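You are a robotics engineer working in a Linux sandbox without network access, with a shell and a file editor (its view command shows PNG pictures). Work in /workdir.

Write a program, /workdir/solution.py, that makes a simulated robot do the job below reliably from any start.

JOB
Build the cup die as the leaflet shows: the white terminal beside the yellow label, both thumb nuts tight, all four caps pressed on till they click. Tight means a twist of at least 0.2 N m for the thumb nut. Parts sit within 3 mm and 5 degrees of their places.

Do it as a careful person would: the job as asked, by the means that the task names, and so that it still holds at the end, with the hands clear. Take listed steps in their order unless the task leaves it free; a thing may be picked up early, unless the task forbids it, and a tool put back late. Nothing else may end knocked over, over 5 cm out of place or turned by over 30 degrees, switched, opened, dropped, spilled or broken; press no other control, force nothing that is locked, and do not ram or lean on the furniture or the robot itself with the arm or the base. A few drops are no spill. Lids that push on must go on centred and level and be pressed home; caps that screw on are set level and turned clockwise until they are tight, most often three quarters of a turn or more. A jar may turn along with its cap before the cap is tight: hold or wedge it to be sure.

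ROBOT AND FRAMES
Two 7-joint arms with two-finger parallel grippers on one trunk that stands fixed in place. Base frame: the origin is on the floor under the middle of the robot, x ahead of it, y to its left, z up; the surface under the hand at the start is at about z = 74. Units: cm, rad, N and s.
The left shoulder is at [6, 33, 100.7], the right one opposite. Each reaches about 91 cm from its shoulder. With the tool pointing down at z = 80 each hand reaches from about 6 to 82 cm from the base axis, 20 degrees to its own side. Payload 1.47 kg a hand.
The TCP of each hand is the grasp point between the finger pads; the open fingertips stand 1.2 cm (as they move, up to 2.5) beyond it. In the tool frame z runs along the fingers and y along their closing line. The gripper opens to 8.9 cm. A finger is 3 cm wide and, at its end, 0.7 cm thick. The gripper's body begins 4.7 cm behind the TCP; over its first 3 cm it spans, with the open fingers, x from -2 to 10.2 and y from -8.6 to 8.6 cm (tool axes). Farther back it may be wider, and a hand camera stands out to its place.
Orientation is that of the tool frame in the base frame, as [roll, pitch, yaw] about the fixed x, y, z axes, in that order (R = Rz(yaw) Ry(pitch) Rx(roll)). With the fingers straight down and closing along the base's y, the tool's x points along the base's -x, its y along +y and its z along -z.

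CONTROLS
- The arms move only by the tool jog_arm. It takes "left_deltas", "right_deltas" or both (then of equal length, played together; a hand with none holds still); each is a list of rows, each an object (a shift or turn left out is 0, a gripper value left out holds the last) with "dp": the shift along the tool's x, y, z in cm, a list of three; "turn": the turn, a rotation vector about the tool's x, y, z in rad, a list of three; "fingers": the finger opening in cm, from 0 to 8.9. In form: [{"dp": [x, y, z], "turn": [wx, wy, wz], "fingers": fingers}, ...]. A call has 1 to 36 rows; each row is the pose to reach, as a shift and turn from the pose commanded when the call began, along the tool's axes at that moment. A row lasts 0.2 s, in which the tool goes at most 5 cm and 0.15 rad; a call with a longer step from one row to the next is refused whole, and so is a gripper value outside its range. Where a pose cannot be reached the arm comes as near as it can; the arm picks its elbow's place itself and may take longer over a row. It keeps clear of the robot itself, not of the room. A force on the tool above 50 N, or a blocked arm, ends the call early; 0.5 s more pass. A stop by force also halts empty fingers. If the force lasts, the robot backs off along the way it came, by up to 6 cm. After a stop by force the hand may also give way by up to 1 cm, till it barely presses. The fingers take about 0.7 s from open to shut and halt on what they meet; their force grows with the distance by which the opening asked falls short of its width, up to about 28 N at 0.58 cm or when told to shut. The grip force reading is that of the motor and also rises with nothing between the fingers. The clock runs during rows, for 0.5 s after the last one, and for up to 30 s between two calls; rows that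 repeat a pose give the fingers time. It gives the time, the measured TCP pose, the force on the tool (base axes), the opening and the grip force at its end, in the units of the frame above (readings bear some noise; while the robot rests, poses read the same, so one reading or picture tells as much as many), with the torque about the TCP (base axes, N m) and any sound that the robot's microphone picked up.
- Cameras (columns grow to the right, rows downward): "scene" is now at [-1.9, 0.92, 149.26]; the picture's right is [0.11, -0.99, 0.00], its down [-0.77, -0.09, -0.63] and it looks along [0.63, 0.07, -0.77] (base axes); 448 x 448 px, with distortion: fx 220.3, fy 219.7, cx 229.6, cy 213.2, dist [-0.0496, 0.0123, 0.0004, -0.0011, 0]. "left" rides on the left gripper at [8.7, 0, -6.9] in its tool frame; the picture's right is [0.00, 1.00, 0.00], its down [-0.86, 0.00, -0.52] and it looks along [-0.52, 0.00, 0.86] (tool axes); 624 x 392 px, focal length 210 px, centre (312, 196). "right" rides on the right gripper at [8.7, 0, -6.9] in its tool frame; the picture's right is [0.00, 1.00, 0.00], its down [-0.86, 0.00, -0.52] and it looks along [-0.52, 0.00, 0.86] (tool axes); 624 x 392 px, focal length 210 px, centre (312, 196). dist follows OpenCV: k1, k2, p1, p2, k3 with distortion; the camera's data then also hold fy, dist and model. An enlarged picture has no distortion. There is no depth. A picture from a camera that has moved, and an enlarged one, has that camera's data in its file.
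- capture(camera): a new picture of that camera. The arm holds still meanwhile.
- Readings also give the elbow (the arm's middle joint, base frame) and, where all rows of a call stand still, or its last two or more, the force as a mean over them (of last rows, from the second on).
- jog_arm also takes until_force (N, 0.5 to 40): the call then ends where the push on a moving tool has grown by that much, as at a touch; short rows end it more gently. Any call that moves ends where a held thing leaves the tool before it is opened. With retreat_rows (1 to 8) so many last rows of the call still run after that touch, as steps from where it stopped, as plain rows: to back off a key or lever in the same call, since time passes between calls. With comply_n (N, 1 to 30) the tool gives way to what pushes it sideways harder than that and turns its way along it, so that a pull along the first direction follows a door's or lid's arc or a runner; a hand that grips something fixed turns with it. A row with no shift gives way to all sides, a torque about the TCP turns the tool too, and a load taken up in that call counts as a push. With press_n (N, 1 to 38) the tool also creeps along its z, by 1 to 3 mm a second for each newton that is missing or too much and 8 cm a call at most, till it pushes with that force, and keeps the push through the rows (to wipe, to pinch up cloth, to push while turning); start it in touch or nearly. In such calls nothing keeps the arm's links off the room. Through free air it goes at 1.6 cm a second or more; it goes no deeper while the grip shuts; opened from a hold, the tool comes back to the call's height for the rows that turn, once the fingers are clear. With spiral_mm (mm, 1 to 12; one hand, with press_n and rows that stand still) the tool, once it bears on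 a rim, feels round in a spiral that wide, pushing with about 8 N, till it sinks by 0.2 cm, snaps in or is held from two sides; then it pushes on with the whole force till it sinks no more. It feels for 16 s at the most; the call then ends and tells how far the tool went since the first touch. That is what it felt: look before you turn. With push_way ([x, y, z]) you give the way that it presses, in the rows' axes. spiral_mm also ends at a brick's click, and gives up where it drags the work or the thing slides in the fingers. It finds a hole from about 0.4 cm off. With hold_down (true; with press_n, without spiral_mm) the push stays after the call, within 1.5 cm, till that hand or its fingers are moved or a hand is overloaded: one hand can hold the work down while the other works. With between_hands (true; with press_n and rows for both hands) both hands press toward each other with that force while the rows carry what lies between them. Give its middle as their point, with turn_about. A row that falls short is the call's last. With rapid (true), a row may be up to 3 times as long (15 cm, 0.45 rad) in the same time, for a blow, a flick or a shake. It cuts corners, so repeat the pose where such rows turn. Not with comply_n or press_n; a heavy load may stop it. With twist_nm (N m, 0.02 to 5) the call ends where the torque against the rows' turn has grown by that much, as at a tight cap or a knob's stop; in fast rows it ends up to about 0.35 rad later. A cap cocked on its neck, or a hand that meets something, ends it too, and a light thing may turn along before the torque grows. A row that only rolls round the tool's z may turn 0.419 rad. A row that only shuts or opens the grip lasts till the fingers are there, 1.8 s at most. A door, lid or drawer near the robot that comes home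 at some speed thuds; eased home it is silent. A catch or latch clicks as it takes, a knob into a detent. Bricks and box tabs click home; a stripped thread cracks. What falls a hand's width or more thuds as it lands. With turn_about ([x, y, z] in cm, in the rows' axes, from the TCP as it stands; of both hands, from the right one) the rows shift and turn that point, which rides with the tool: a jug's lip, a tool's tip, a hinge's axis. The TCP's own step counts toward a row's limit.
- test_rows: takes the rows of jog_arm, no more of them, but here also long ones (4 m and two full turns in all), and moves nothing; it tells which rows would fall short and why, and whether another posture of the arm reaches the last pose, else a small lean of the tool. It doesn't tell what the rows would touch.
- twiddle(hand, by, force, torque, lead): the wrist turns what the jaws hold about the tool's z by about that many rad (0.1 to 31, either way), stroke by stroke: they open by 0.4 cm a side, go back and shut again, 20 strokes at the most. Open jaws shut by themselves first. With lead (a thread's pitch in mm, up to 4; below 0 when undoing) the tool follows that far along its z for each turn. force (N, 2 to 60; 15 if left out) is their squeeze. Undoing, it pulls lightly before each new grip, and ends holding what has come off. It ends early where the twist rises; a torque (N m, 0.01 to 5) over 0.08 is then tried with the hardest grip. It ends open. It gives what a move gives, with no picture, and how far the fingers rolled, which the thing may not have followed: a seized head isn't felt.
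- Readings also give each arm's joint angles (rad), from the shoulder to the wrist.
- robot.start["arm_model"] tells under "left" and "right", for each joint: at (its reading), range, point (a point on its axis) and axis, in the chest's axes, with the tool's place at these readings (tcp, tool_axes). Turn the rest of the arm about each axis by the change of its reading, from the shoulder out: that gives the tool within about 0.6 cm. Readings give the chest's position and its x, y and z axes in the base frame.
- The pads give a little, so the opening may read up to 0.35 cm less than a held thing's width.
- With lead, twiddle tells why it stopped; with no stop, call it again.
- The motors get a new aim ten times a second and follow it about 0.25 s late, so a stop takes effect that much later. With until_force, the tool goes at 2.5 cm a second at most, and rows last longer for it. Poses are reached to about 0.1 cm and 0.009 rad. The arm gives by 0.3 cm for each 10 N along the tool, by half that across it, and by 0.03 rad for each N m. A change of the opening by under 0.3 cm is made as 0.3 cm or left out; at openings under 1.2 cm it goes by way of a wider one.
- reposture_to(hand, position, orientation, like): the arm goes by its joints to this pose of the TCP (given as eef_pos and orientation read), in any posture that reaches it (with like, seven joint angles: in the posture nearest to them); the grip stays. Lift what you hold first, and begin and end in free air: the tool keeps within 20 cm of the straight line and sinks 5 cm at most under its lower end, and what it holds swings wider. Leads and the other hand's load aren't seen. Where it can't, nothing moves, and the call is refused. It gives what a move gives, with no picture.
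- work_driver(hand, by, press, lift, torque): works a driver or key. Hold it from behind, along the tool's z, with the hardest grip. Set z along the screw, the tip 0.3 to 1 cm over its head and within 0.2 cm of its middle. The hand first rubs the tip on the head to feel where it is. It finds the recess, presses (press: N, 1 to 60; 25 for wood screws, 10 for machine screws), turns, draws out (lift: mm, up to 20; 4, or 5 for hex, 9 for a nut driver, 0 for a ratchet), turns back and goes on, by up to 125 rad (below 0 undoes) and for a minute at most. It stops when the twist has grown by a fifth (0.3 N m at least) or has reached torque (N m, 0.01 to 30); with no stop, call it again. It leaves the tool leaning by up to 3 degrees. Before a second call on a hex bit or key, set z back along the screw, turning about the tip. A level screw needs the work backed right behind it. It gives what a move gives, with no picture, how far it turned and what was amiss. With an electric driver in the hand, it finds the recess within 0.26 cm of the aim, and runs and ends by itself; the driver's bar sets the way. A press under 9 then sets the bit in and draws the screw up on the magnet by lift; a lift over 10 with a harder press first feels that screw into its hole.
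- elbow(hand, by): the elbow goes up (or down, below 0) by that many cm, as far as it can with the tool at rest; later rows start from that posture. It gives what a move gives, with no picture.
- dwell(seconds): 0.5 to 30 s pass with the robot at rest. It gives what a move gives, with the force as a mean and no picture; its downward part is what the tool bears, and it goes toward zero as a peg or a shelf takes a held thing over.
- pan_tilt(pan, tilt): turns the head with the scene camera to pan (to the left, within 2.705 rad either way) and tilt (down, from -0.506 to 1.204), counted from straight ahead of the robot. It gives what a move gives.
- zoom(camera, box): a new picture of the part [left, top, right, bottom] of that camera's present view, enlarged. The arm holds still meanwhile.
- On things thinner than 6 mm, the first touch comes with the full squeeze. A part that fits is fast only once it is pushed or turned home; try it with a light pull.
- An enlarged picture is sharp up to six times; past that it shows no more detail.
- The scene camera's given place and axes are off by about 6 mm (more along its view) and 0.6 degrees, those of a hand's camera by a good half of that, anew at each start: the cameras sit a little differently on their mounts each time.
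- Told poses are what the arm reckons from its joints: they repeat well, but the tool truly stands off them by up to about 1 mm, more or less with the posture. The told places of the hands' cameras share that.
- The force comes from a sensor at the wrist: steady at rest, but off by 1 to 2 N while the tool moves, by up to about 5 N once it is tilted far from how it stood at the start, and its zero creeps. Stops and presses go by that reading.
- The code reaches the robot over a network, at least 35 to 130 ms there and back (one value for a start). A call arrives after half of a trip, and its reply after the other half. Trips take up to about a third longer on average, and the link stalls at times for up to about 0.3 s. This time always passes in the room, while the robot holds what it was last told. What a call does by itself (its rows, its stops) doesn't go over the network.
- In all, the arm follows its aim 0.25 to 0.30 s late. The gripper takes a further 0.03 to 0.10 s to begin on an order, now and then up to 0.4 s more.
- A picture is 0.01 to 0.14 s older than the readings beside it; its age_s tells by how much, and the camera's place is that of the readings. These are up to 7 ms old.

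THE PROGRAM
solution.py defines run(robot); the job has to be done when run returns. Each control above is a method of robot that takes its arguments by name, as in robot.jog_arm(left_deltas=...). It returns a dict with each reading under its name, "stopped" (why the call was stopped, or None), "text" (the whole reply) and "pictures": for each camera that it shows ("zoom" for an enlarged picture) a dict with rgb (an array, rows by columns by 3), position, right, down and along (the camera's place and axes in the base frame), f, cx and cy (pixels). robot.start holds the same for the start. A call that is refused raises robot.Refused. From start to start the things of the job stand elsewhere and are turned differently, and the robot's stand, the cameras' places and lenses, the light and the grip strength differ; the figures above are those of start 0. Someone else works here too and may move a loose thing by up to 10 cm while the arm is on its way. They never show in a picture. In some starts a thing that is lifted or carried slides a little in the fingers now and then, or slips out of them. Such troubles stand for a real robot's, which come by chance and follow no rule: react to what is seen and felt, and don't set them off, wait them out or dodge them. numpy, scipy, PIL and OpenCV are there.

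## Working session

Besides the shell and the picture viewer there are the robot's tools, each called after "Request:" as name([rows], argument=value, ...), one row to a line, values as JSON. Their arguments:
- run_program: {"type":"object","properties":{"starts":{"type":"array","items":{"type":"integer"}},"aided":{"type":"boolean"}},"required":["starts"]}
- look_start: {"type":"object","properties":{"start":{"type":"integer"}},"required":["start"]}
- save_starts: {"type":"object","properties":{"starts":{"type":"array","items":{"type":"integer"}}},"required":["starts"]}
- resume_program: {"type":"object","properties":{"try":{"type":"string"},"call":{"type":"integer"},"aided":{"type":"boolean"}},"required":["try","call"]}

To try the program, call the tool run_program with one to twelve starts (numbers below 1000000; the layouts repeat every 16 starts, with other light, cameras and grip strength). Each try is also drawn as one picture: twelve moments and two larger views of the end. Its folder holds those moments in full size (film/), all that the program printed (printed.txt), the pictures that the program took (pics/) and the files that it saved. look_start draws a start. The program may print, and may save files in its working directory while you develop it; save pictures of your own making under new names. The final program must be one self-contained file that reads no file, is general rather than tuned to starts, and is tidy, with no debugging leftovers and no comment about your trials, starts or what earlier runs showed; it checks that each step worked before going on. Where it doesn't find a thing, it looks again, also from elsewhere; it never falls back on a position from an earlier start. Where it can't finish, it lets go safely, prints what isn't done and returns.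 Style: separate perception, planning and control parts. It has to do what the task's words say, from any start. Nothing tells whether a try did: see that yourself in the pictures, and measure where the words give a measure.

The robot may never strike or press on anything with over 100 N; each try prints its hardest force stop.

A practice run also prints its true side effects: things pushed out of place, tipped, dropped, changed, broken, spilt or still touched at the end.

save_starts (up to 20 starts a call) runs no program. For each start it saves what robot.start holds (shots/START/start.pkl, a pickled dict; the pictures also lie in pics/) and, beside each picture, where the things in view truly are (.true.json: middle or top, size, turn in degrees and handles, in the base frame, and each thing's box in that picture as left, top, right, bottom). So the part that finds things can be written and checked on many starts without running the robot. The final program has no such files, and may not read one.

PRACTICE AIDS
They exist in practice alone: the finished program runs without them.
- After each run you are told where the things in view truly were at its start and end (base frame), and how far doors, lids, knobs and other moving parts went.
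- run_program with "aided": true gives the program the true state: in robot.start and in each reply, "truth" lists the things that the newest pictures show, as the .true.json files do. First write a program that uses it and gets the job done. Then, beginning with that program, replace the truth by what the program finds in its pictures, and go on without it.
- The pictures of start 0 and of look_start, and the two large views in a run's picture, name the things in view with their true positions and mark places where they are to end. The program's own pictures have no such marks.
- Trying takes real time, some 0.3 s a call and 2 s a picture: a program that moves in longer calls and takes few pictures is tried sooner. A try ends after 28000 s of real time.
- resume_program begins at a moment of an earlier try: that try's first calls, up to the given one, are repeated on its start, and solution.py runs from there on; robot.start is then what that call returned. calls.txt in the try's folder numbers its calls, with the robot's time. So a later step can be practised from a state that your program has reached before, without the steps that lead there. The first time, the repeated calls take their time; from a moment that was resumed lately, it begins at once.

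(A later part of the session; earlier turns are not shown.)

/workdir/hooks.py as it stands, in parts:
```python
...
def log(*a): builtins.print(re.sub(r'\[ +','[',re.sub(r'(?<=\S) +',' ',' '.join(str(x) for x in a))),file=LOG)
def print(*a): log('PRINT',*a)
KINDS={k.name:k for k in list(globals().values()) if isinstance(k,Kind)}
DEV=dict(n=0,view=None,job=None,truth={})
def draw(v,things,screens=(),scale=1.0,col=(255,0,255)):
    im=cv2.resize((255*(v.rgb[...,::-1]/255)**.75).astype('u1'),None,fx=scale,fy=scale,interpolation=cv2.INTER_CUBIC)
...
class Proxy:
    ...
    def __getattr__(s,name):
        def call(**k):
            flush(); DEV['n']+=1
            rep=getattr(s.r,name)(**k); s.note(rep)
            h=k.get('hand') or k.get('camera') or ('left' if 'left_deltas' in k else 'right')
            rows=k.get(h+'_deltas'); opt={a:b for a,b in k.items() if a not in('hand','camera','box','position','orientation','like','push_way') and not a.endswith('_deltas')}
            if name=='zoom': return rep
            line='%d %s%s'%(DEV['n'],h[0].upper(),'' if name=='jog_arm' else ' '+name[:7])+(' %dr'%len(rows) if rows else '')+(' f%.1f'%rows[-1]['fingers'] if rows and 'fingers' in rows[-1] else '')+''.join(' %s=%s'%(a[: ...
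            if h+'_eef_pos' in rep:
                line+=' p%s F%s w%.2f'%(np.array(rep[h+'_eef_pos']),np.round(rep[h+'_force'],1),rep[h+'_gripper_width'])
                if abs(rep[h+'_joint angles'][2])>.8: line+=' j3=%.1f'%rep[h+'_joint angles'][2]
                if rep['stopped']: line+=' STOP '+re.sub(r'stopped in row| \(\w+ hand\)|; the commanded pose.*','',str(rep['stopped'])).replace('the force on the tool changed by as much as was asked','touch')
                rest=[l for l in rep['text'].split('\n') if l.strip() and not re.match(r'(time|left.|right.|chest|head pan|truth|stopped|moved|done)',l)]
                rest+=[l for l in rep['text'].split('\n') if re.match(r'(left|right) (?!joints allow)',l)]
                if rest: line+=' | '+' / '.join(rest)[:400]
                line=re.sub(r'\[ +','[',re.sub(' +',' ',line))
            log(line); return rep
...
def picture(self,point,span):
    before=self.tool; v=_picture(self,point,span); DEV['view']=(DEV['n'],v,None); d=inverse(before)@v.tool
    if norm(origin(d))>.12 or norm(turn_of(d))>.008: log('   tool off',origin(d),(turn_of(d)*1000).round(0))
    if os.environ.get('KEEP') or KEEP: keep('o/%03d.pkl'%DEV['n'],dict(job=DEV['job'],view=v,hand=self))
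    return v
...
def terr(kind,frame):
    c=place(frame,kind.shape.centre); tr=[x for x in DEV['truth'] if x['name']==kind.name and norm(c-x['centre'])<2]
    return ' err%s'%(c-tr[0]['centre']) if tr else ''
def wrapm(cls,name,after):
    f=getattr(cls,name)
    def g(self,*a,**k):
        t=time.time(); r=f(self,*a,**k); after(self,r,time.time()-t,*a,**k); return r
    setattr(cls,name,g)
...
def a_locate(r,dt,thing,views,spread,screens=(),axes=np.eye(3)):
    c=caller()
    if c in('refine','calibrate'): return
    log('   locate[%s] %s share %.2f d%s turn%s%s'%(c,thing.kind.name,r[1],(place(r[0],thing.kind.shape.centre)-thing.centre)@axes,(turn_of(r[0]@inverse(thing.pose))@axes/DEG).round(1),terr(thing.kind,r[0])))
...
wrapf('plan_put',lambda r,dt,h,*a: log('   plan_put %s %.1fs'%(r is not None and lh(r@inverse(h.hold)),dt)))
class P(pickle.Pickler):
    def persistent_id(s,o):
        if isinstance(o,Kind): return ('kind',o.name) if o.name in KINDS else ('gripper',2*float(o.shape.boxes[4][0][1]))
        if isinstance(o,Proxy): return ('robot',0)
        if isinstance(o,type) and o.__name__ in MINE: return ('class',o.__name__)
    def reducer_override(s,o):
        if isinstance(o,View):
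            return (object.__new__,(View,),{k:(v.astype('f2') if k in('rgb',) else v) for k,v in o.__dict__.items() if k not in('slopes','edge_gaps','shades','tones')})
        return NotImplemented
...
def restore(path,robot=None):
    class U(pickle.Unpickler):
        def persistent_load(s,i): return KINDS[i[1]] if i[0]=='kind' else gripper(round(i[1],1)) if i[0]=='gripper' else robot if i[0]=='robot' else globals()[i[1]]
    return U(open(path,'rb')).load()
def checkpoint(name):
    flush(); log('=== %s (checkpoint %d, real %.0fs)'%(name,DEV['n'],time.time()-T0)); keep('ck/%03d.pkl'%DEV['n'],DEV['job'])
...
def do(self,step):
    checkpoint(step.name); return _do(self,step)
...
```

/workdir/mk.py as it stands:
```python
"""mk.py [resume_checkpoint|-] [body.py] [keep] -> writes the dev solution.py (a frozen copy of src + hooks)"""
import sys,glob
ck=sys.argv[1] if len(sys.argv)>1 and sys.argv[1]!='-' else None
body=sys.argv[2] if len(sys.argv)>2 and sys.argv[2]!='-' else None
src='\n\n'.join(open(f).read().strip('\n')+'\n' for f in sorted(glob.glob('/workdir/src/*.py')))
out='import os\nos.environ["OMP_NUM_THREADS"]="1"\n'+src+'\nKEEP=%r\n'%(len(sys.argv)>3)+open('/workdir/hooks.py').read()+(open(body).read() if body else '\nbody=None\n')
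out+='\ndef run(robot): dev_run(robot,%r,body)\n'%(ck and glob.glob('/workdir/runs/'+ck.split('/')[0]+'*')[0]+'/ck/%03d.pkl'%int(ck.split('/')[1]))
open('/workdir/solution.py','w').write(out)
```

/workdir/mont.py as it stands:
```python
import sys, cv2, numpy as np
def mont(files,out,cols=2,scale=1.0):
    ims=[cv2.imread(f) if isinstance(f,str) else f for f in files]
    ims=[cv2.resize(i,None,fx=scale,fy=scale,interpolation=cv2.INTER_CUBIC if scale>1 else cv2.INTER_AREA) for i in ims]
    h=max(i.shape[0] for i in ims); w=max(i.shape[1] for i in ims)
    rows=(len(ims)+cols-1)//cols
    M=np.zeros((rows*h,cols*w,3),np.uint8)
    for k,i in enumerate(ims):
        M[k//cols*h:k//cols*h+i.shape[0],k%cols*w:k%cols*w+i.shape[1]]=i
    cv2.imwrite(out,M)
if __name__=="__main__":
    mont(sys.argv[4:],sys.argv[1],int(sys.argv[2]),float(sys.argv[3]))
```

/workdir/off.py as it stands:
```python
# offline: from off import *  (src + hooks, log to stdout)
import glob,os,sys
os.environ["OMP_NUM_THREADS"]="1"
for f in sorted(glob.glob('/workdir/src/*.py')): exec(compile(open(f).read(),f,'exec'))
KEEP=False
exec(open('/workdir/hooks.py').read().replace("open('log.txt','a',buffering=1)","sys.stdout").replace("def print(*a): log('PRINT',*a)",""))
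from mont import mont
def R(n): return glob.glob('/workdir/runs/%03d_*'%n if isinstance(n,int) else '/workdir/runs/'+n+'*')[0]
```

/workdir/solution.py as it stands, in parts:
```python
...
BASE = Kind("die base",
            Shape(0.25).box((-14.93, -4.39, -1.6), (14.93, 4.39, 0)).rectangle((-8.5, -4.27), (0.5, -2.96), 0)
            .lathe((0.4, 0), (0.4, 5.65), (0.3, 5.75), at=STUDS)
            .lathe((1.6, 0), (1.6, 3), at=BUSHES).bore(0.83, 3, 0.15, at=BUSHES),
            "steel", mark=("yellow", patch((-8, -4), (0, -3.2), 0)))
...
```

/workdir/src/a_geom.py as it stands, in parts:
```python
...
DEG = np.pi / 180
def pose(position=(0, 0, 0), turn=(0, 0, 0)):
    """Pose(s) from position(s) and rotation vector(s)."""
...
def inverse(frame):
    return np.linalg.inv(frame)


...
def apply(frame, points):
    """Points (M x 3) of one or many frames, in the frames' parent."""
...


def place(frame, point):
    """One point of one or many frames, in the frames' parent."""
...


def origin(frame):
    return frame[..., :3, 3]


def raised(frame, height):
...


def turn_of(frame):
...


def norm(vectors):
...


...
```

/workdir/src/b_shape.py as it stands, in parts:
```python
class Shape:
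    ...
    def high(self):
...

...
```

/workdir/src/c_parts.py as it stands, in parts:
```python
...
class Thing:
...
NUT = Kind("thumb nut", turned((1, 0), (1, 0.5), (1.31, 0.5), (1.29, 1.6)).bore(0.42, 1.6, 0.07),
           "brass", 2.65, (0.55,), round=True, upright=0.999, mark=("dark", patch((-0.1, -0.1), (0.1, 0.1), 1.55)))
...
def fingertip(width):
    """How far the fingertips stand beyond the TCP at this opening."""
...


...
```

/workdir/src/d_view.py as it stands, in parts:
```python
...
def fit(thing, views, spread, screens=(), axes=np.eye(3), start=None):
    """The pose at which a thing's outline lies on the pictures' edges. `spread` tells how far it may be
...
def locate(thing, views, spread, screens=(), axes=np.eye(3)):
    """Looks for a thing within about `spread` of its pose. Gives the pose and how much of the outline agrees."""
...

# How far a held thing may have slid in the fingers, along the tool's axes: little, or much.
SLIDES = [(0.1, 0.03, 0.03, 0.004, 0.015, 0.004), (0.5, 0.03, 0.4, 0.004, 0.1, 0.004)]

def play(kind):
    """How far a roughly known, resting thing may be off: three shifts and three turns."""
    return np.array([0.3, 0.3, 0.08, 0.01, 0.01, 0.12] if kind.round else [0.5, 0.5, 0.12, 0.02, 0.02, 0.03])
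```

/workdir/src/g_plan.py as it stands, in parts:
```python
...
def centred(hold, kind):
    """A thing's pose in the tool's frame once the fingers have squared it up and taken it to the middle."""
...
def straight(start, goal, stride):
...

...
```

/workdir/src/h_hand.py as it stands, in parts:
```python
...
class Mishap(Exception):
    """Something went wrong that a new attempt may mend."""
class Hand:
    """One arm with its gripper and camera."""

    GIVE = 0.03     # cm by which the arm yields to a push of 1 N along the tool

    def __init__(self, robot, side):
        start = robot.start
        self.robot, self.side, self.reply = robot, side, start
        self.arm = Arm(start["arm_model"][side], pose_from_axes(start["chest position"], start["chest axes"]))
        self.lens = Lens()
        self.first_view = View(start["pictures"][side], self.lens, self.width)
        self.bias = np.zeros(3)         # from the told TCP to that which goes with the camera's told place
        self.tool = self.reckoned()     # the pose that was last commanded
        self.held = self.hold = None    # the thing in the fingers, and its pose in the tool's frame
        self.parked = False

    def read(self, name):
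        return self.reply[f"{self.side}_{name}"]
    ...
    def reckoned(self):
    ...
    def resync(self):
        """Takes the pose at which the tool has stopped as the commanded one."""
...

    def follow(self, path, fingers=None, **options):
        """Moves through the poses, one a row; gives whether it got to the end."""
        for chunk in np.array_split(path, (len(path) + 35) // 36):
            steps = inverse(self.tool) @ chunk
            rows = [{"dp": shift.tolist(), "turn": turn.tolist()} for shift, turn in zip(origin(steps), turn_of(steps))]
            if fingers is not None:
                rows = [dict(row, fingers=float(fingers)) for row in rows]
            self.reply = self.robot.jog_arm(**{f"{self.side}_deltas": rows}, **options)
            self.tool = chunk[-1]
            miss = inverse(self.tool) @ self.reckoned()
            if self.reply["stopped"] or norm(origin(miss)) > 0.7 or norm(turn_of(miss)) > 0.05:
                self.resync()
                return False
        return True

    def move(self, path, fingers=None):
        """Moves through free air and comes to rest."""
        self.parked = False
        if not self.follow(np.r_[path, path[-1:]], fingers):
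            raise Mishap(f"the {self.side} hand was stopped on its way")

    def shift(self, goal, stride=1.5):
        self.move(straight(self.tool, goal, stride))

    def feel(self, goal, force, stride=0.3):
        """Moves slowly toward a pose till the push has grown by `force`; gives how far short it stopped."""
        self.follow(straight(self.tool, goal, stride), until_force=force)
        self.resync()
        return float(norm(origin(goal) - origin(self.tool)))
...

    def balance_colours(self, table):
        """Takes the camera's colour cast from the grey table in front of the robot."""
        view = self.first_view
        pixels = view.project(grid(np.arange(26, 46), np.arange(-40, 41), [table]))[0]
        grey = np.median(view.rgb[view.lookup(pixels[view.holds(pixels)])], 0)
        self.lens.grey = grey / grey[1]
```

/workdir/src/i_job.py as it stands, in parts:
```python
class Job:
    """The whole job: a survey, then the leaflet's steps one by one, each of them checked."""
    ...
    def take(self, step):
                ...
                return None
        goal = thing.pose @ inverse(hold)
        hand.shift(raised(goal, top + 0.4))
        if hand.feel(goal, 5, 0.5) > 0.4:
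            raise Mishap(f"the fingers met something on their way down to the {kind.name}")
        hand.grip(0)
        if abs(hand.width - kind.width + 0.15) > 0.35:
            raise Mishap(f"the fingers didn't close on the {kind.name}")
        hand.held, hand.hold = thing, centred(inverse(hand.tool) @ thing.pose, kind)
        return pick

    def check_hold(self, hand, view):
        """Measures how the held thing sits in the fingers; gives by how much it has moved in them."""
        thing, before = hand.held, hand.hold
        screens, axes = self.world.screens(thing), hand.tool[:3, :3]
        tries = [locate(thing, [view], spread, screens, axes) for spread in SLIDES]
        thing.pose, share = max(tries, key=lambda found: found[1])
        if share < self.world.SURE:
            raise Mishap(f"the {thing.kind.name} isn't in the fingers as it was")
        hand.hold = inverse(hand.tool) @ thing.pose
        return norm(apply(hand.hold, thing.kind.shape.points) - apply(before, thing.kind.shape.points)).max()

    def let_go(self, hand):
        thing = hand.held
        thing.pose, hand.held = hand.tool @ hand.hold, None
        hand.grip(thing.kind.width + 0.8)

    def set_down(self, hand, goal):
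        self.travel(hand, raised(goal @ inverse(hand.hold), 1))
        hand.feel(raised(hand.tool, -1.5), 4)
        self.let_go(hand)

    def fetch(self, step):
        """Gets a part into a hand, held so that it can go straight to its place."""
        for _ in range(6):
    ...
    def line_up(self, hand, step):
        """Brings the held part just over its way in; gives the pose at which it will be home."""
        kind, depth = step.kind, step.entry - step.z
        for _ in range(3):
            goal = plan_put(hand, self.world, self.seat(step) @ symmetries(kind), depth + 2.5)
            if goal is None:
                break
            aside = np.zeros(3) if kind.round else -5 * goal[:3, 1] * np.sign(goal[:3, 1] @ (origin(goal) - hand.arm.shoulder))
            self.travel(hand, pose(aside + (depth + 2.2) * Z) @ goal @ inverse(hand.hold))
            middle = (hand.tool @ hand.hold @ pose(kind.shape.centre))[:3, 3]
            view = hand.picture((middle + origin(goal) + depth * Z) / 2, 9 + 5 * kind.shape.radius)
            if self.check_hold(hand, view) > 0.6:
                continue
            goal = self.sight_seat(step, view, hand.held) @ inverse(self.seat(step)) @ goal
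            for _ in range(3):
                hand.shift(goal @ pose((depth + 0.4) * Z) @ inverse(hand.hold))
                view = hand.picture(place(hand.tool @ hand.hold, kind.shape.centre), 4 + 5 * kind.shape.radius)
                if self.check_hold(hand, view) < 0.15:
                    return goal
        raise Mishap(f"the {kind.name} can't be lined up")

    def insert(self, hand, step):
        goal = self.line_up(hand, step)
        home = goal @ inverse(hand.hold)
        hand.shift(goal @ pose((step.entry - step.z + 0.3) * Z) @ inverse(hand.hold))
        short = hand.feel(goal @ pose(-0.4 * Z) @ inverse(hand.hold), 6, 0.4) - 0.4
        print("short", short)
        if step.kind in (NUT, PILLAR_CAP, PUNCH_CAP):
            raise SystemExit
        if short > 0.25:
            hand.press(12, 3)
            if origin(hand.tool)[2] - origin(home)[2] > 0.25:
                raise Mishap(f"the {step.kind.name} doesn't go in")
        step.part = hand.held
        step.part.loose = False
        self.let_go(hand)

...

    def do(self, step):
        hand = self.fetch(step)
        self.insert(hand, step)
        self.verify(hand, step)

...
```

View /workdir/v/a.png

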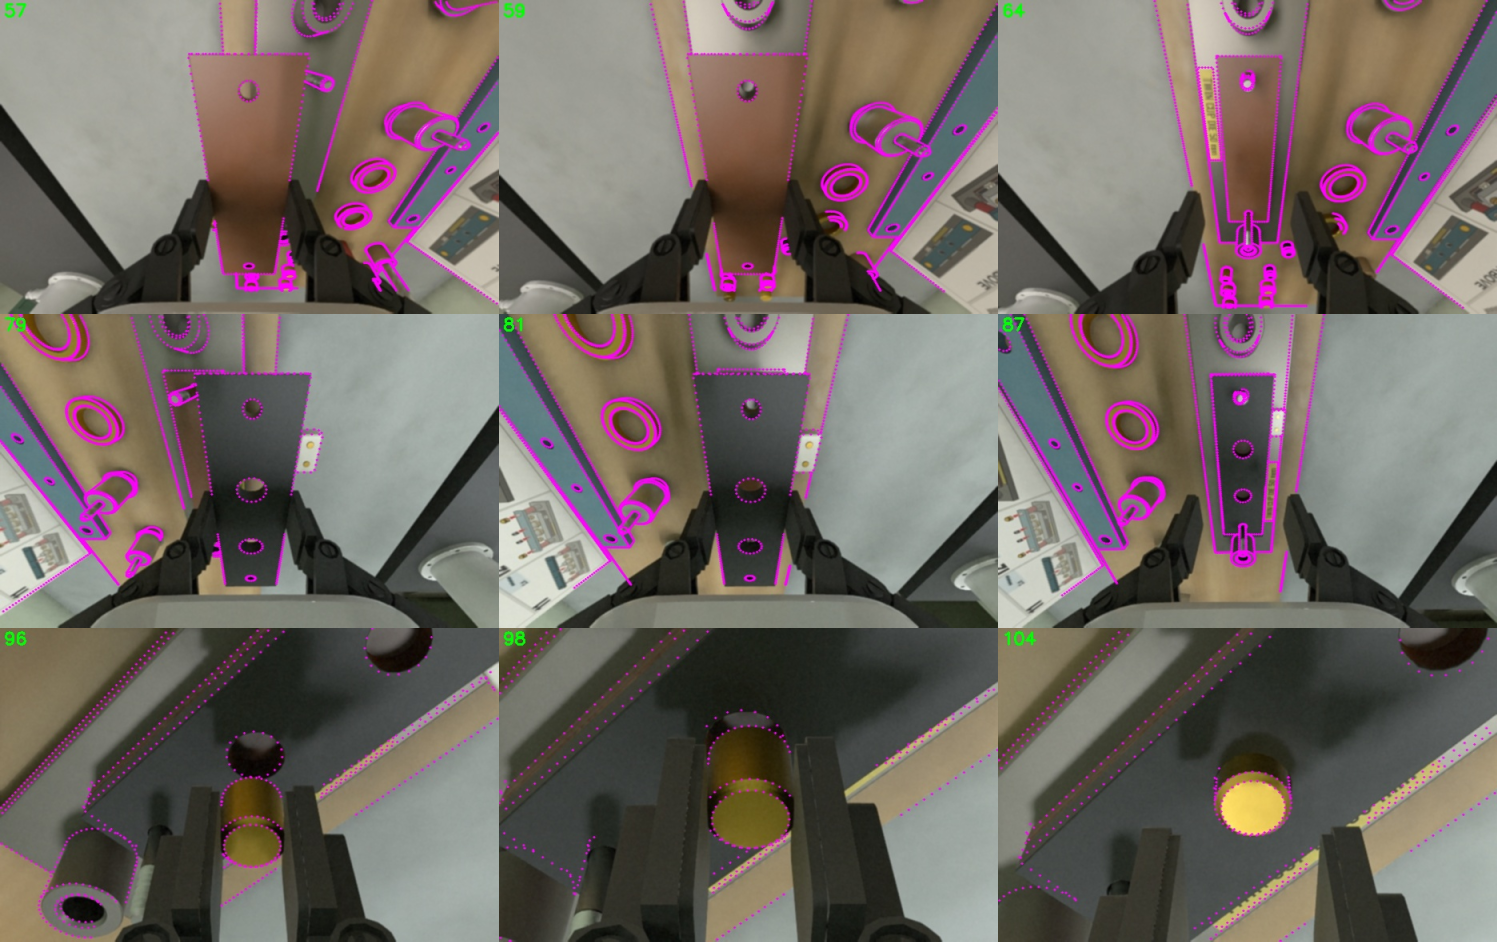

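```bash
cd /workdir && python - <<'E'
s=open('src/i_job.py').read()
old=s[s.index("        hand.held, hand.hold = thing, centred("):s.index("    def let_go(self, hand):")]
new='''        hand.held, hand.hold = thing, centred(inverse(hand.tool) @ thing.pose, kind)
        view = hand.picture_held()
        hand.hold = inverse(hand.tool) @ fit(thing, [view], UNMOVED, world.screens(thing), hand.tool[:3, :3])
        hand.seen = self.sight_held(hand, view, hand.hold)
        return pick

    def sight_held(self, hand, view, guess):
        """The pose in the tool's frame at which the held thing seems to be."""
        thing, screens, axes = Thing(hand.held.kind, hand.tool @ guess), self.world.screens(hand.held), hand.tool[:3, :3]
        frame, share = locate(thing, [view], SLID / 5, screens, axes)
        if share < 0.8:
            frame, share = max((frame, share), locate(thing, [view], SLID, screens, axes), key=lambda found: found[1])
        if share < self.world.SURE:
            raise Mishap(f"the {thing.kind.name} isn't in the fingers as it was")
        return inverse(hand.tool) @ fit(thing, [view], SLID, screens, axes, frame)

    def check_hold(self, hand, view):
        """Follows how the held thing has slid in the fingers since the last picture; gives by how much."""
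        seen, points = self.sight_held(hand, view, hand.seen), hand.held.kind.shape.points
        slide = norm(apply(seen, points) - apply(hand.seen, points)).max()
        if slide > 0.1:
            hand.hold, hand.seen = seen @ inverse(hand.seen) @ hand.hold, seen
            hand.held.pose = hand.tool @ hand.hold
        return slide

'''
s=s.replace(old,new)
s=s.replace('''                view = hand.picture(place(hand.tool @ hand.hold, kind.shape.centre), 4 + 5 * kind.shape.radius)
                if self.check_hold(hand, view) < 0.15:''','''                if self.check_hold(hand, hand.picture_held()) < 0.2:''')
old=s[s.index("    def insert(self, hand, step):"):s.index("    def do(self, step):")]
new='''    def push_home(self, hand, step, goal):
        hand.feel(goal @ pose(-0.4 * Z) @ inverse(hand.hold), 6, 0.4)

    def insert(self, hand, step):
        goal = self.line_up(hand, step)
        hand.shift(goal @ pose((step.entry - step.z + 0.3) * Z) @ inverse(hand.hold))
        self.push_home(hand, step, goal)
        step.part = hand.held
        self.let_go(hand)
        step.part.pose, step.part.loose = pose(origin(goal), turn_of(self.seat(step))), False

    def verify(self, hand, step):
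        part, seat = step.part, self.seat(step)
        top = origin(self.world.base.pose)[2] + max(step.entry, step.z + part.kind.shape.high[2])
        hand.shift(raised(hand.tool, top + 2 - place(hand.tool, fingertip(hand.width) * Z)[2]))
        view, screens = hand.picture(part.centre, 6 + 5 * part.kind.shape.radius), self.world.screens(part)
        frame, share = locate(part, [view], (0.15, 0.15, 0.15, 0.01, 0.01, 0.01), screens)
        print("verify", share, origin(inverse(seat) @ frame))
        part.pose = fit(part, [view], (0.1, 0.1, 0.002, 0.0002, 0.0002, 0.01), screens)

'''
s=s.replace(old,new)
open('src/i_job.py','w').write(s)
s=open('src/d_view.py').read()
a=s.index("# How far a held thing may have slid"); b=s.index("def play(kind)")
s=s[:a]+'''# How far a held thing may be off along the tool's axes: just after it was taken, and after a slide.
UNMOVED = np.array([0.1, 0.05, 0.002, 0.002, 0.002, 0.003])
SLID = np.array([0.5, 0.05, 0.4, 0.005, 0.1, 0.005])


'''+s[b:]
open('src/d_view.py','w').write(s)
s=open('src/h_hand.py').read()
s=s.replace('''    def balance_colours''','''    def picture_held(self):
        shape = self.held.kind.shape
        return self.picture(place(self.tool @ self.hold, shape.centre), 5 + 5 * shape.radius)

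    def balance_colours''')
s=s.replace('''        self.parked = False

    def read''','''        self.seen = None                # that pose as a picture tells it, distance and all
        self.parked = False

    def read''')
open('src/h_hand.py','w').write(s)
s=open('hooks.py').read()
s=s.replace("if c in('refine','calibrate'): return","if c in('refine','calibrate','sight_held'): DEV['share']=r[1]; return")
s=s.replace("class P(pickle","""wrapm(Job,'sight_held',lambda s,r,dt,h,v,g: log('   held %.2f d%s turn%s%s'%(DEV['share'],place(r,h.held.kind.shape.centre)-place(g,h.held.kind.shape.centre),(turn_of(r@inverse(g))/DEG).round(1),terr(h.held.kind,h.tool@h.hold))))
class P(pickle""")
s=s.replace("if name=='zoom': return rep","if name=='zoom' or DEV.get('quiet'): return rep")
open('hooks.py','w').write(s)
E
cat > b1.py <<'E'
def push_home(self,hand,step,goal):
    DEV['quiet']=True; out=[]; depth=step.entry-step.z; g=depth+.3; F0=None
    while g>-1.2:
        hand.follow(np.repeat((goal@pose(g*Z)@inverse(hand.hold))[None],2,0)); F=np.array(hand.read('force'))
        F0=F if F0 is None else F0; F=F-F0; z=(origin(hand.reckoned()@hand.hold)-origin(goal))[2]
        out.append('%.2f:%.0f'%(z,F[2])+('(%.0f,%.0f)'%tuple(F[:2]) if norm(F[:2])>1.5 else ''))
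        if F[2]>(30 if step.kind is not NUT else 10): break
        g-=.15 if g<1 or g>depth-.6 or F[2]>2 else .35
    DEV['quiet']=False; log('   profile',' '.join(out))
    hand.follow(np.repeat(raised(hand.tool,.03*max(F[2]-1,0))[None],2,0)); hand.resync()
    if step.kind is NUT: checkpoint('nut on'); raise SystemExit
Job.push_home=push_home
body=None
E
python mk.py 010/64 b1.py keep
```

```text
(no output)
```

Request:
resume_program(try="010_start0", call=64, aided=true)

```text
start 0: the program ran to its end; ended at 232 s after 52 calls; force stops 0; side effects: none; picture: runs/011_start0/film.png
truly, at the start (base frame, cm): insulating plate middle [40.0, 31.1, 75.1], turned -17.0 degrees; heater plate middle [59.4, 36.0, 75.8], turned -90.0 degrees; cavity block middle [68.7, 46.0, 76.3], turned 79.0 degrees; punch plate middle [74.5, 8.0, 75.8], turned -90.0 degrees; ejector plug middle [43.1, -7.2, 75.0], turned 165.0 degrees; cup punch middle [64.8, 22.4, 78.7], turned 134.0 degrees; draw ring middle [65.5, 3.5, 75.7], turned -90.0 degrees; guide pillar middle [73.5, -14.5, 80.7], turned -90.0 degrees; rubber spring middle [66.0, -13.5, 77.5], turned -90.0 degrees; ejector plug middle [49.5, -17.0, 76.2], turned -90.0 degrees; cup punch middle [65.5, 11.5, 78.7], turned -90.0 degrees; draw ring middle [65.5, -4.7, 75.7], turned -90.0 degrees; guide pillar middle [73.5, -21.5, 80.7], turned -90.0 degrees; rubber spring middle [75.9, -26.3, 77.5], turned -176.0 degrees; thumb nut middle [49.5, -22.5, 76.0], turned 90.0 degrees; punch cap middle [60.0, -9.6, 76.0], turned 60.0 degrees
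truly, at the end (base frame, cm): insulating plate middle [53.5, 8.1, 77.2], turned -90.0 degrees; heater plate middle [52.9, 8.0, 78.2], turned -90.0 degrees; cavity block middle [68.7, 46.0, 76.3], turned 79.0 degrees; punch plate middle [74.5, 8.0, 75.8], turned -90.0 degrees; ejector plug middle [43.1, -7.2, 75.0], turned 165.0 degrees; cup punch middle [64.8, 22.4, 78.7], turned 134.0 degrees; draw ring middle [65.5, 3.5, 75.7], turned -90.0 degrees; guide pillar middle [73.5, -14.5, 80.7], turned -90.0 degrees; rubber spring middle [66.0, -13.5, 77.5], turned -90.0 degrees; ejector plug middle [49.5, -17.0, 76.2], turned -90.0 degrees; cup punch middle [65.5, 11.5, 78.7], turned -90.0 degrees; draw ring middle [65.5, -4.7, 75.7], turned -90.0 degrees; guide pillar middle [73.5, -21.5, 80.7], turned -90.0 degrees; rubber spring middle [75.9, -26.3, 77.5], turned -176.0 degrees; thumb nut middle [49.5, -22.5, 76.0], turned 90.0 degrees; punch cap middle [60.0, -9.6, 76.0], turned 60.0 degrees
EXC Mishap('the left hand was stopped on its way')
```

```bash
cd /workdir && cut -c1-600 runs/011_start0/log.txt | grep -v '^ *File\|^    ' ; tail -2 runs/011_start0/calls.txt
```

```text
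=== heater plate (checkpoint 64, real 135s)
   plan_pick left cost 1.3 direct True p[60.04 33.45 77.69] head 90 tilt 0 hold [-2.63 0. 2.48] 0.5s
65 R 9r p[47.26 3.44 100.07] F[0.3 0.3 -0.2] w5.92
66 R repostu p[30.06 -52.03 103.99] F[0.4 0.1 -0.5] w5.92
67 L 24r f8.9 p[59.9 33.44 82.58] F[0.3 0.2 0. ] w8.90
   refine heater plate merit 0.00 at [58.76 36.61 75.8 ] lean 0.0
69 L 19r f8.9 p[50.36 36.01 101.04] F[0.2 0.5 -0.2] w8.90
   search heater plate [51.83 37.07 75.8 ] lean 0 err[0.03 -0.03 0. ] 0.4s
   plan_pick left cost 0.2 direct True p[52.44 36.32 77.68] head 90 tilt 0 hold [-0.75 0. 2.48] 0.6s
71 L 19r f8.9 p[52.32 36.27 82.6 ] F[0.2 0.2 -0.1] w8.90
   refine heater plate merit 0.95 at [51.82 37.11 75.8 ] lean 0.1 err[0.02 0.01 0. ]
73 L 5r f6.6 p[52.42 36.27 79.02] F[0.4 0.5 -0.2] w6.59
   refine heater plate merit 0.95 at [51.83 37.13 75.8 ] lean 0.1 err[0.03 0.03 -0. ]
75 L 3r p[52.41 36.37 79.04] F[0.2 0.3 -0.1] w6.59
76 L 4r until_=5 p[52.36 36.35 77.62] F[0.3 0.3 -0.8] w6.59
77 L 1r f0.0 p[52.36 36.35 77.62] F[-0.7 0. 0.5] w5.18
   held 0.94 d[-0. 0. 0.02] turn[0.1 0.1 0. ] err[-0.02 0.03 -0.02]
   plan_put p[53.55 7.37 80.1 ] head 91 tilt -0 0.1s
79 L 20r p[48.44 7.15 87.15] F[0.3 0.4 -3. ] w5.18
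   held 0.92 d[-0. -0. 0.01] turn[0. -0. -0.] err[-0.05 0.04 0.02]
   locate[sight_seat] die base share 0.77 d[0.04 0.08 0. ] turn[-0. -0. -0.2]
81 L 6r p[53.61 7.42 85.33] F[0.2 0.7 -3.2] w5.18
   held 0.92 d[-0. 0. 0.] turn[0. 0.1 -0.1] err[0.01 0.13 0.02]
83 L 3r p[53.48 7.3 85.25] F[0.5 0.3 -3.1] w5.18
   profile 5.23:0 5.12:0 4.93:0 4.84:0 4.66:0 4.53:-0 4.35:0 4.05:-0 3.62:0 3.33:0 3.02:0 2.58:0 2.29:-0 1.95:0 1.55:0 1.23:0 0.88:0 0.77:0 0.56:0 0.46:0 0.24:0 0.16:0 -0.01:0 -0.02:2 -0.02:7(-2,1) -0.02:8(-2,1) -0.02:12(-4,1) -0.02:14(-5,2) -0.40:26(-10,4) -0.40:26(-10,4)
114 L 2r p[53.55 7.17 79.61] F[-2.3 0.3 9.4] w5.18
115 L 1r f6.0 p[53.5 7.18 79.63] F[0.6 0. -0.1] w5.95
116 L 7r p[53.49 7.41 85.88] F[0.2 0.3 -0.3] w5.95
Traceback (most recent call last):
<run_path>.Mishap: the left hand was stopped on its way

=== end (checkpoint 116, real 277s)
115 229.7 s jog_arm
116 231.7 s jog_arm
```

```bash
cd /workdir && python - <<'E'
s=open('src/h_hand.py').read()
old=s[s.index("    def follow(self, path"):s.index("    def shift(self")]
new='''    def follow(self, path, fingers=None, **options):
        """Moves through the poses, one a row; gives whether it got to the end."""
        for chunk in np.array_split(path, (len(path) + 35) // 36):
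            steps = inverse(self.tool) @ chunk
            rows = [{"dp": shift.tolist(), "turn": turn.tolist()} for shift, turn in zip(origin(steps), turn_of(steps))]
            if fingers is not None:
                rows = [dict(row, fingers=float(fingers)) for row in rows]
            self.reply = self.robot.jog_arm(**{f"{self.side}_deltas": rows}, **options)
            self.tool = chunk[-1]
            if self.reply["stopped"]:
                self.resync()
                return False
        return True

    def move(self, path, fingers=None):
        """Moves through free air and comes to rest."""
        goal, self.parked = path[-1], False
        for _ in range(2):
            if not self.follow(np.r_[path, [goal]], fingers):
                break
            miss = inverse(goal) @ self.reckoned()
            if norm(origin(miss)) < 0.3 and norm(turn_of(miss)) < 0.03:
                return
            self.resync()
            path = straight(self.tool, goal, 1.5)
        raise Mishap(f"the {self.side} hand was stopped on its way")

'''
s=s.replace(old,new).replace("GIVE = 0.03 ","GIVE = 0.05 ")
open('src/h_hand.py','w').write(s)
E
sed -i 's/\.03\*max/.055*max/; s/F\[2\]>(30 if/F[2]>((25 if z>.15 else 6) if/' b1.py; python mk.py 010/64 b1.py keep
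```

```text
(no output)
```

Request:
resume_program(try="010_start0", call=64, aided=true)

```text
start 0: the program ran to its end; ended at 240 s after 56 calls; force stops 0; side effects: die ejector0 is still touched; picture: runs/012_start0/film.png
truly, at the start (base frame, cm): insulating plate middle [40.0, 31.1, 75.1], turned -17.0 degrees; heater plate middle [59.4, 36.0, 75.8], turned -90.0 degrees; cavity block middle [68.7, 46.0, 76.3], turned 79.0 degrees; punch plate middle [74.5, 8.0, 75.8], turned -90.0 degrees; ejector plug middle [43.1, -7.2, 75.0], turned 165.0 degrees; cup punch middle [64.8, 22.4, 78.7], turned 134.0 degrees; draw ring middle [65.5, 3.5, 75.7], turned -90.0 degrees; guide pillar middle [73.5, -14.5, 80.7], turned -90.0 degrees; rubber spring middle [66.0, -13.5, 77.5], turned -90.0 degrees; ejector plug middle [49.5, -17.0, 76.2], turned -90.0 degrees; cup punch middle [65.5, 11.5, 78.7], turned -90.0 degrees; draw ring middle [65.5, -4.7, 75.7], turned -90.0 degrees; guide pillar middle [73.5, -21.5, 80.7], turned -90.0 degrees; rubber spring middle [75.9, -26.3, 77.5], turned -176.0 degrees; thumb nut middle [49.5, -22.5, 76.0], turned 90.0 degrees; punch cap middle [60.0, -9.6, 76.0], turned 60.0 degrees
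truly, at the end (base frame, cm): insulating plate middle [56.0, 8.6, 77.2], turned -94.0 degrees; heater plate middle [55.5, 8.6, 80.6], turned -94.0 degrees; cavity block middle [68.7, 46.0, 76.3], turned 79.0 degrees; punch plate middle [74.5, 8.0, 75.8], turned -90.0 degrees; ejector plug middle [52.9, 11.0, 81.9], turned 169.0 degrees; cup punch middle [64.8, 22.4, 78.7], turned 134.0 degrees; draw ring middle [65.5, 3.5, 75.7], turned -90.0 degrees; guide pillar middle [73.5, -14.5, 80.7], turned -90.0 degrees; rubber spring middle [66.0, -13.5, 77.5], turned -90.0 degrees; ejector plug middle [49.5, -17.0, 76.2], turned -90.0 degrees; draw ring middle [65.5, -4.7, 75.7], turned -90.0 degrees; guide pillar middle [73.5, -21.5, 80.7], turned -90.0 degrees; rubber spring middle [75.9, -26.3, 77.5], turned -176.0 degrees; thumb nut middle [49.5, -22.5, 76.0], turned 90.0 degrees; punch cap middle [60.0, -9.6, 76.0], turned 60.0 degrees; pillar cap middle [57.5, -22.0, 76.0], turned 90.0 degrees
EXC Mishap('the left hand was stopped on its way')
```

```bash
cd /workdir && cut -c1-600 runs/012_start0/log.txt | grep -v '^ *File\|^    ' | tail -n +18; ls runs/012_start0/o
```

```text
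   plan_put p[53.55 7.32 80.06] head 90 tilt 0 0.1s
79 L 20r p[48.48 7.24 87.19] F[0.4 0.6 -3.3] w5.18
   held 0.92 d[-0. -0. 0.] turn[0. -0.1 -0. ] err[-0.01 0.04 0. ]
   locate[sight_seat] die base share 0.78 d[0.05 0.08 0. ] turn[-0. -0. -0.3]
81 L 6r p[53.52 7.33 85.3 ] F[-0.3 0.4 -3.3] w5.18
   held 0.92 d[-0.01 0. 0. ] turn[0.1 0. -0. ] err[0.04 0.06 -0.02]
83 L 3r p[53.62 7.32 85.3 ] F[0.3 0.5 -3.5] w5.18
   profile 5.29:0 5.18:-0 4.96:0 4.81:0 4.70:0 4.58:0 4.36:0 4.01:0 3.71:-0 3.35:-0 2.94:0 2.82:4 2.65:4 2.46:5 2.33:5 2.30:7 2.28:9(-3,0) 2.28:11(-3,1) 2.28:15(-5,2) 2.28:17(-6,3) 2.28:20(-8,4) 2.27:22(-9,4) 2.27:26(-10,5)
107 L 2r p[53.56 7.26 82.29] F[2.1 -1.5 -3.1] w5.18
108 L 1r f6.0 p[53.56 7.35 82.36] F[0.6 0.2 -0.1] w5.95
109 L 5r p[53.56 7.31 86.71] F[0.3 0.3 -0.3] w5.95
   tool off [-0.03 -0.02 -0.12] [1. -3. 2.]
   locate[verify] heater plate share 0.38 d[-0.4 -0.07 0.05] turn[0.3 -0. 0.6]
PRINT verify 0.3793251142663466 [-0.02 -0.35 0.06]
=== left ejector plug (checkpoint 110, real 146s)
   plan_pick left cost 0.0 direct True p[43.12 -7.23 77.85] head 135 tilt 0 hold [0. -0. 3.85] 0.7s
111 L 15r f8.9 p[43.04 -7.3 82.37] F[-0.3 0.2 -0.1] w8.90
   refine ejector plug merit 0.94 at [43.11 -7.14 75. ] lean 0.1 err[0.01 0.06 0. ]
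113 L 5r f3.2 p[43.1 -7.19 78.91] F[0.2 0. 0. ] w3.20
   refine ejector plug merit 0.98 at [43.1 -7.15 75. ] lean 0.0 err[0. 0.05 0. ]
115 L 3r p[42.99 -7.32 78.81] F[0.3 0. 0. ] w3.20
116 L 4r until_=5 p[43.03 -7.25 77.81] F[0.2 0. -0.4] w3.20
117 L 1r f0.0 p[43.04 -7.25 77.84] F[0.1 -0.1 -0.1] w1.76
   held 0.98 d[-0.16 -0. 0.16] turn[0.1 -1. -0. ] err[-0.03 -0.02 0.03]
   plan_put p[53.51 11. 81.48] head 135 tilt -0 0.1s
119 L 16r p[53.15 10.85 84.74] F[-6.7 -0.8 1.6] w1.79
120 L 3r p[53.14 10.85 84.74] F[-12.5 -1.4 3.5] w1.79
Traceback (most recent call last):
<run_path>.Mishap: the left hand was stopped on its way

=== end (checkpoint 120, real 172s)
068.jpg
068.pkl
070.jpg
070.pkl
072.jpg
072.pkl
074.jpg
074.pkl
078.jpg
078.pkl
080.jpg
080.pkl
082.jpg
082.pkl
110.jpg
110.pkl
112.jpg
112.pkl
114.jpg
114.pkl
118.jpg
118.pkl
```

```bash
cd /workdir
cat > b1.py <<'E'
def rosette(tool,axis_frame,A,press,yaw):
    t=np.arange(1,37); ph=2*np.pi*t/8; d=np.pi*t/30
    xy=A*np.sin(ph)*np.minimum(1,(36-t)/2)
    sh=np.c_[xy*np.cos(d),xy*np.sin(d),-press*np.minimum(t/2,1)]
    tr=np.outer(yaw*np.sin(2*np.pi*t/11.5)*np.minimum(1,(36-t)/2),Z)
    return axis_frame@pose(sh,tr)@inverse(axis_frame)@tool
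def push_home(self,hand,step,goal):
    DEV['quiet']=True; H=inverse(hand.hold)
    gap=lambda:(origin(hand.reckoned()@hand.hold)-origin(goal))[2]
    F=lambda:np.array(hand.read('force'))
    hand.shift(goal@pose(3.6*Z)@H,.4); F0=F()
    for ax,name in((X,'x'),(Y,'y')):
        out=[]
        for d in(0,.05,.1,.15,.2,.25,.1,0,-.05,-.1,-.15,-.2,-.25,-.1,0):
            hand.follow(np.repeat((goal@pose(3.6*Z+d*ax)@H)[None],3,0)); out.append('%.2f:%.1f'%(d,(np.array(hand.read('mean force'))-F0)@goal[:3,:3]@ax))
        log('   probe',name,' '.join(out))
    hand.picture(place(goal,(7.9,0,4.8)),4)
    for off in((0,0,0),(.1,0,0),(-.1,0,0),(0,.1,0),(0,-.1,0),(0,0,.012),(.07,-.07,-.008),(0,.17,0)):
        g=goal@pose((off[0],off[1],0),off[2]*Z); hand.shift(g@pose(3.5*Z)@H,.3); out=[]
        for i in range(4):
            ok=hand.follow(straight(hand.tool,g@pose(2.2*Z)@H,.1),until_force=2.5); out.append('%.2f F%s M%s'%(gap(),(F()-F0).round(1),np.array(hand.read('moment'))))
            if ok: break
            hand.follow(rosette(hand.tool,g,.15,.15,.008)); out.append('wig %.2f F%s'%(gap(),(F()-F0).round(1)))
        log('   off',off,' | '.join(out))
        hand.follow(straight(hand.tool,g@pose(3.5*Z)@H,.3)); hand.resync()
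        log('   slide',self.check_hold(hand,hand.picture_held())); H=inverse(hand.hold)
    raise SystemExit
Job.push_home=push_home
body=None
E
python mk.py 010/64 b1.py keep
```

```text
(no output)
```

Request:
resume_program(try="010_start0", call=64)

```text
start 0: the program ran to its end; ended at 447 s after 116 calls; force stops 0; side effects: die heater plate is still touched; picture: runs/013_start0/film.png
truly, at the start (base frame, cm): insulating plate middle [40.0, 31.1, 75.1], turned -17.0 degrees; heater plate middle [59.4, 36.0, 75.8], turned -90.0 degrees; cavity block middle [68.7, 46.0, 76.3], turned 79.0 degrees; punch plate middle [74.5, 8.0, 75.8], turned -90.0 degrees; ejector plug middle [43.1, -7.2, 75.0], turned 165.0 degrees; cup punch middle [64.8, 22.4, 78.7], turned 134.0 degrees; draw ring middle [65.5, 3.5, 75.7], turned -90.0 degrees; guide pillar middle [73.5, -14.5, 80.7], turned -90.0 degrees; rubber spring middle [66.0, -13.5, 77.5], turned -90.0 degrees; ejector plug middle [49.5, -17.0, 76.2], turned -90.0 degrees; cup punch middle [65.5, 11.5, 78.7], turned -90.0 degrees; draw ring middle [65.5, -4.7, 75.7], turned -90.0 degrees; guide pillar middle [73.5, -21.5, 80.7], turned -90.0 degrees; rubber spring middle [75.9, -26.3, 77.5], turned -176.0 degrees; thumb nut middle [49.5, -22.5, 76.0], turned 90.0 degrees; punch cap middle [60.0, -9.6, 76.0], turned 60.0 degrees
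truly, at the end (base frame, cm): insulating plate middle [53.7, 8.1, 77.2], turned -90.0 degrees; heater plate middle [53.1, 8.1, 81.7], turned -90.0 degrees; cavity block middle [68.7, 46.0, 76.3], turned 79.0 degrees; punch plate middle [74.5, 8.0, 75.8], turned -90.0 degrees; ejector plug middle [43.1, -7.2, 75.0], turned 165.0 degrees; cup punch middle [64.8, 22.4, 78.7], turned 134.0 degrees; draw ring middle [65.5, 3.5, 75.7], turned -90.0 degrees; guide pillar middle [73.5, -14.5, 80.7], turned -90.0 degrees; rubber spring middle [66.0, -13.5, 77.5], turned -90.0 degrees; ejector plug middle [49.5, -17.0, 76.2], turned -90.0 degrees; cup punch middle [65.5, 11.5, 78.7], turned -90.0 degrees; draw ring middle [65.5, -4.7, 75.7], turned -90.0 degrees; guide pillar middle [73.5, -21.5, 80.7], turned -90.0 degrees; rubber spring middle [75.9, -26.3, 77.5], turned -176.0 degrees; thumb nut middle [49.5, -22.5, 76.0], turned 90.0 degrees; punch cap middle [60.0, -9.6, 76.0], turned 60.0 degrees
EXC SystemExit()
```

```bash
cd /workdir && cut -c1-600 runs/013_start0/log.txt | grep -v '^ *File\|^    ' | tail -n +21; ls runs/013_start0/o | tr '\n' ' '
```

```text
   locate[sight_seat] die base share 0.79 d[0.05 0.07 0. ] turn[-0. -0. -0.2]
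81 L 6r p[53.53 7.35 85.38] F[0.2 0.4 -3.3] w5.18
   held 0.92 d[-0.01 0. 0. ] turn[0. 0.1 -0. ]
83 L 3r p[53.54 7.33 85.3 ] F[0.5 0.2 -3.3] w5.18
   probe x 0.00:-0.0 0.05:-0.0 0.10:-0.1 0.15:0.1 0.20:-2.0 0.25:-2.5 0.10:-1.0 0.00:0.1 -0.05:-0.0 -0.10:1.5 -0.15:2.3 -0.20:3.3 -0.25:4.5 -0.10:3.1 0.00:1.2
   probe y 0.00:0.1 0.05:-1.4 0.10:-2.3 0.15:-3.5 0.20:-5.4 0.25:-5.4 0.10:-3.5 0.00:-1.3 -0.05:-0.1 -0.10:-0.0 -0.15:0.5 -0.20:2.5 -0.25:2.7 -0.10:0.7 0.00:-0.1
   tool off [0.05 -0.01 -0.03] [-8. -6. -2.]
   off (0, 0, 0) 2.89 F[0. -0.2 0.1] M[-0.07 0.04 -0.01] | wig 2.74 F[-0.6 -1.1 -0.2] | 2.24 F[0.2 -0.8 0. ] M[-0.02 0.1 0.01]
   held 0.91 d[-0.03 -0.01 0.03] turn[0.1 -0.2 -0.1]
   slide 0.07829188798927378
   off (0.1, 0, 0) 2.82 F[-0.1 -0.6 -0.3] M[0. 0.03 -0.01] | wig 2.74 F[-0.1 -0.3 0.1] | 2.25 F[-0.6 1.3 0.2] M[-0.09 0.07 0.13]
   held 0.91 d[-0.01 0. -0. ] turn[0. -0.1 -0. ]
   slide 0.01921388510854232
   off (-0.1, 0, 0) 3.01 F[-0.3 -0.7 0. ] M[-0.1 0.09 -0.04] | wig 2.87 F[-1. -2.9 -0.5] | 2.71 F[-0.5 -2.1 -1. ] M[-0.06 0.09 -0.04] | wig 2.56 F[-0.7 -3.1 0. ] | 2.50 F[-0.4 -2. -0.6] M[-0.03 0.03 -0.02] | wig 2.36 F[-0.6 -3.1 -0.1] | 2.34 F[-0.2 -3.3 0.6] M[-0.03 0.05 -0.05]
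   held 0.88 d[-0.02 -0. 0.03] turn[0.1 -0. -0.1]
   slide 0.05145121953649707
   off (0, 0.1, 0) 3.40 F[-0.4 -1.4 -0.6] M[-0.05 0.1 -0.06] | wig 3.24 F[-2.8 -0.7 0.2] | 3.03 F[-0.8 -1.1 -0.5] M[-0.01 0.08 0. ] | wig 2.84 F[-3. -1.2 0.4] | 2.57 F[-0.5 -1.3 -0.6] M[-0.06 0.1 0. ] | wig 2.43 F[-2.3 -0.7 -0.1] | 2.36 F[-3.2 0.5 -0.2] M[-0.07 0.15 -0.01] | wig 2.24 F[-2.7 -0.5 -0.3]
   held 0.91 d[-0.01 -0. 0.02] turn[0. 0. -0.2]
   slide 0.0400475868752649
   off (0, -0.1, 0) 2.25 F[0.3 -0.2 -0.2] M[-0.07 0.1 0. ]
   held 0.90 d[-0. 0.01 0. ] turn[0. 0.3 -0.1]
   slide 0.05345196262731604
   off (0, 0, 0.012) 3.00 F[0.1 -0.2 0.2] M[-0.1 0.08 -0.03] | wig 2.81 F[0.3 -0.9 -0.4] | 2.16 F[0.3 -0.5 -0.3] M[-0.06 0.04 -0.02]
   held 0.90 d[-0.02 0. 0.04] turn[0. 0.2 -0.2]
   slide 0.0837860192842462
   off (0.07, -0.07, -0.008) 3.24 F[2.3 -0.2 -1.1] M[-0.05 0.03 0.14] | wig 3.22 F[2.7 0.1 0.6] | 3.16 F[1.4 0.1 -0.5] M[-0.04 0. 0.14] | wig 3.05 F[2.3 -0.2 0.4] | 2.96 F[1.4 -0.1 -0.6] M[-0.08 0.01 0.1 ] | wig 2.85 F[2.6 0.3 -0.4] | 2.73 F[1.2 0.6 -1.1] M[-0.01 0.03 0.08] | wig 2.60 F[1.1 2.1 0.4]
   tool off [-0.03 0. -0.02] [-1. -6. -6.]
   held 0.89 d[-0.01 0. 0.02] turn[0. 0.3 -0.2]
   slide 0.08679130733654271
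   off (0, 0.17, 0) 3.46 F[-1. 0. -0.7] M[-0.08 0.08 -0.01] | wig 3.36 F[-1.5 0.4 -0.3] | 3.11 F[-1.6 0.3 -0.1] M[-0.08 0.07 0.12] | wig 2.94 F[-3.7 0.8 0. ] | 2.81 F[-0.9 -0.1 -0.5] M[-0.04 0.12 -0.04] | wig 2.62 F[-2.9 0.7 -0.3] | 2.47 F[-2.5 -0.5 -1. ] M[-0.13 0.14 0.11] | wig 2.43 F[-2.6 0.4 -0.1]
   held 0.89 d[-0. -0. 0.02] turn[0. 0.2 -0.2]
   slide 0.06895126205326725
Traceback (most recent call last):
SystemExit

=== end (checkpoint 180, real 910s)
068.jpg 068.pkl 070.jpg 070.pkl 072.jpg 072.pkl 074.jpg 074.pkl 078.jpg 078.pkl 080.jpg 080.pkl 082.jpg 082.pkl 115.jpg 115.pkl 121.jpg 121.pkl 127.jpg 127.pkl 137.jpg 137.pkl 148.jpg 148.pkl 152.jpg 152.pkl 158.jpg 158.pkl 169.jpg 169.pkl 180.jpg 180.pkl 
```

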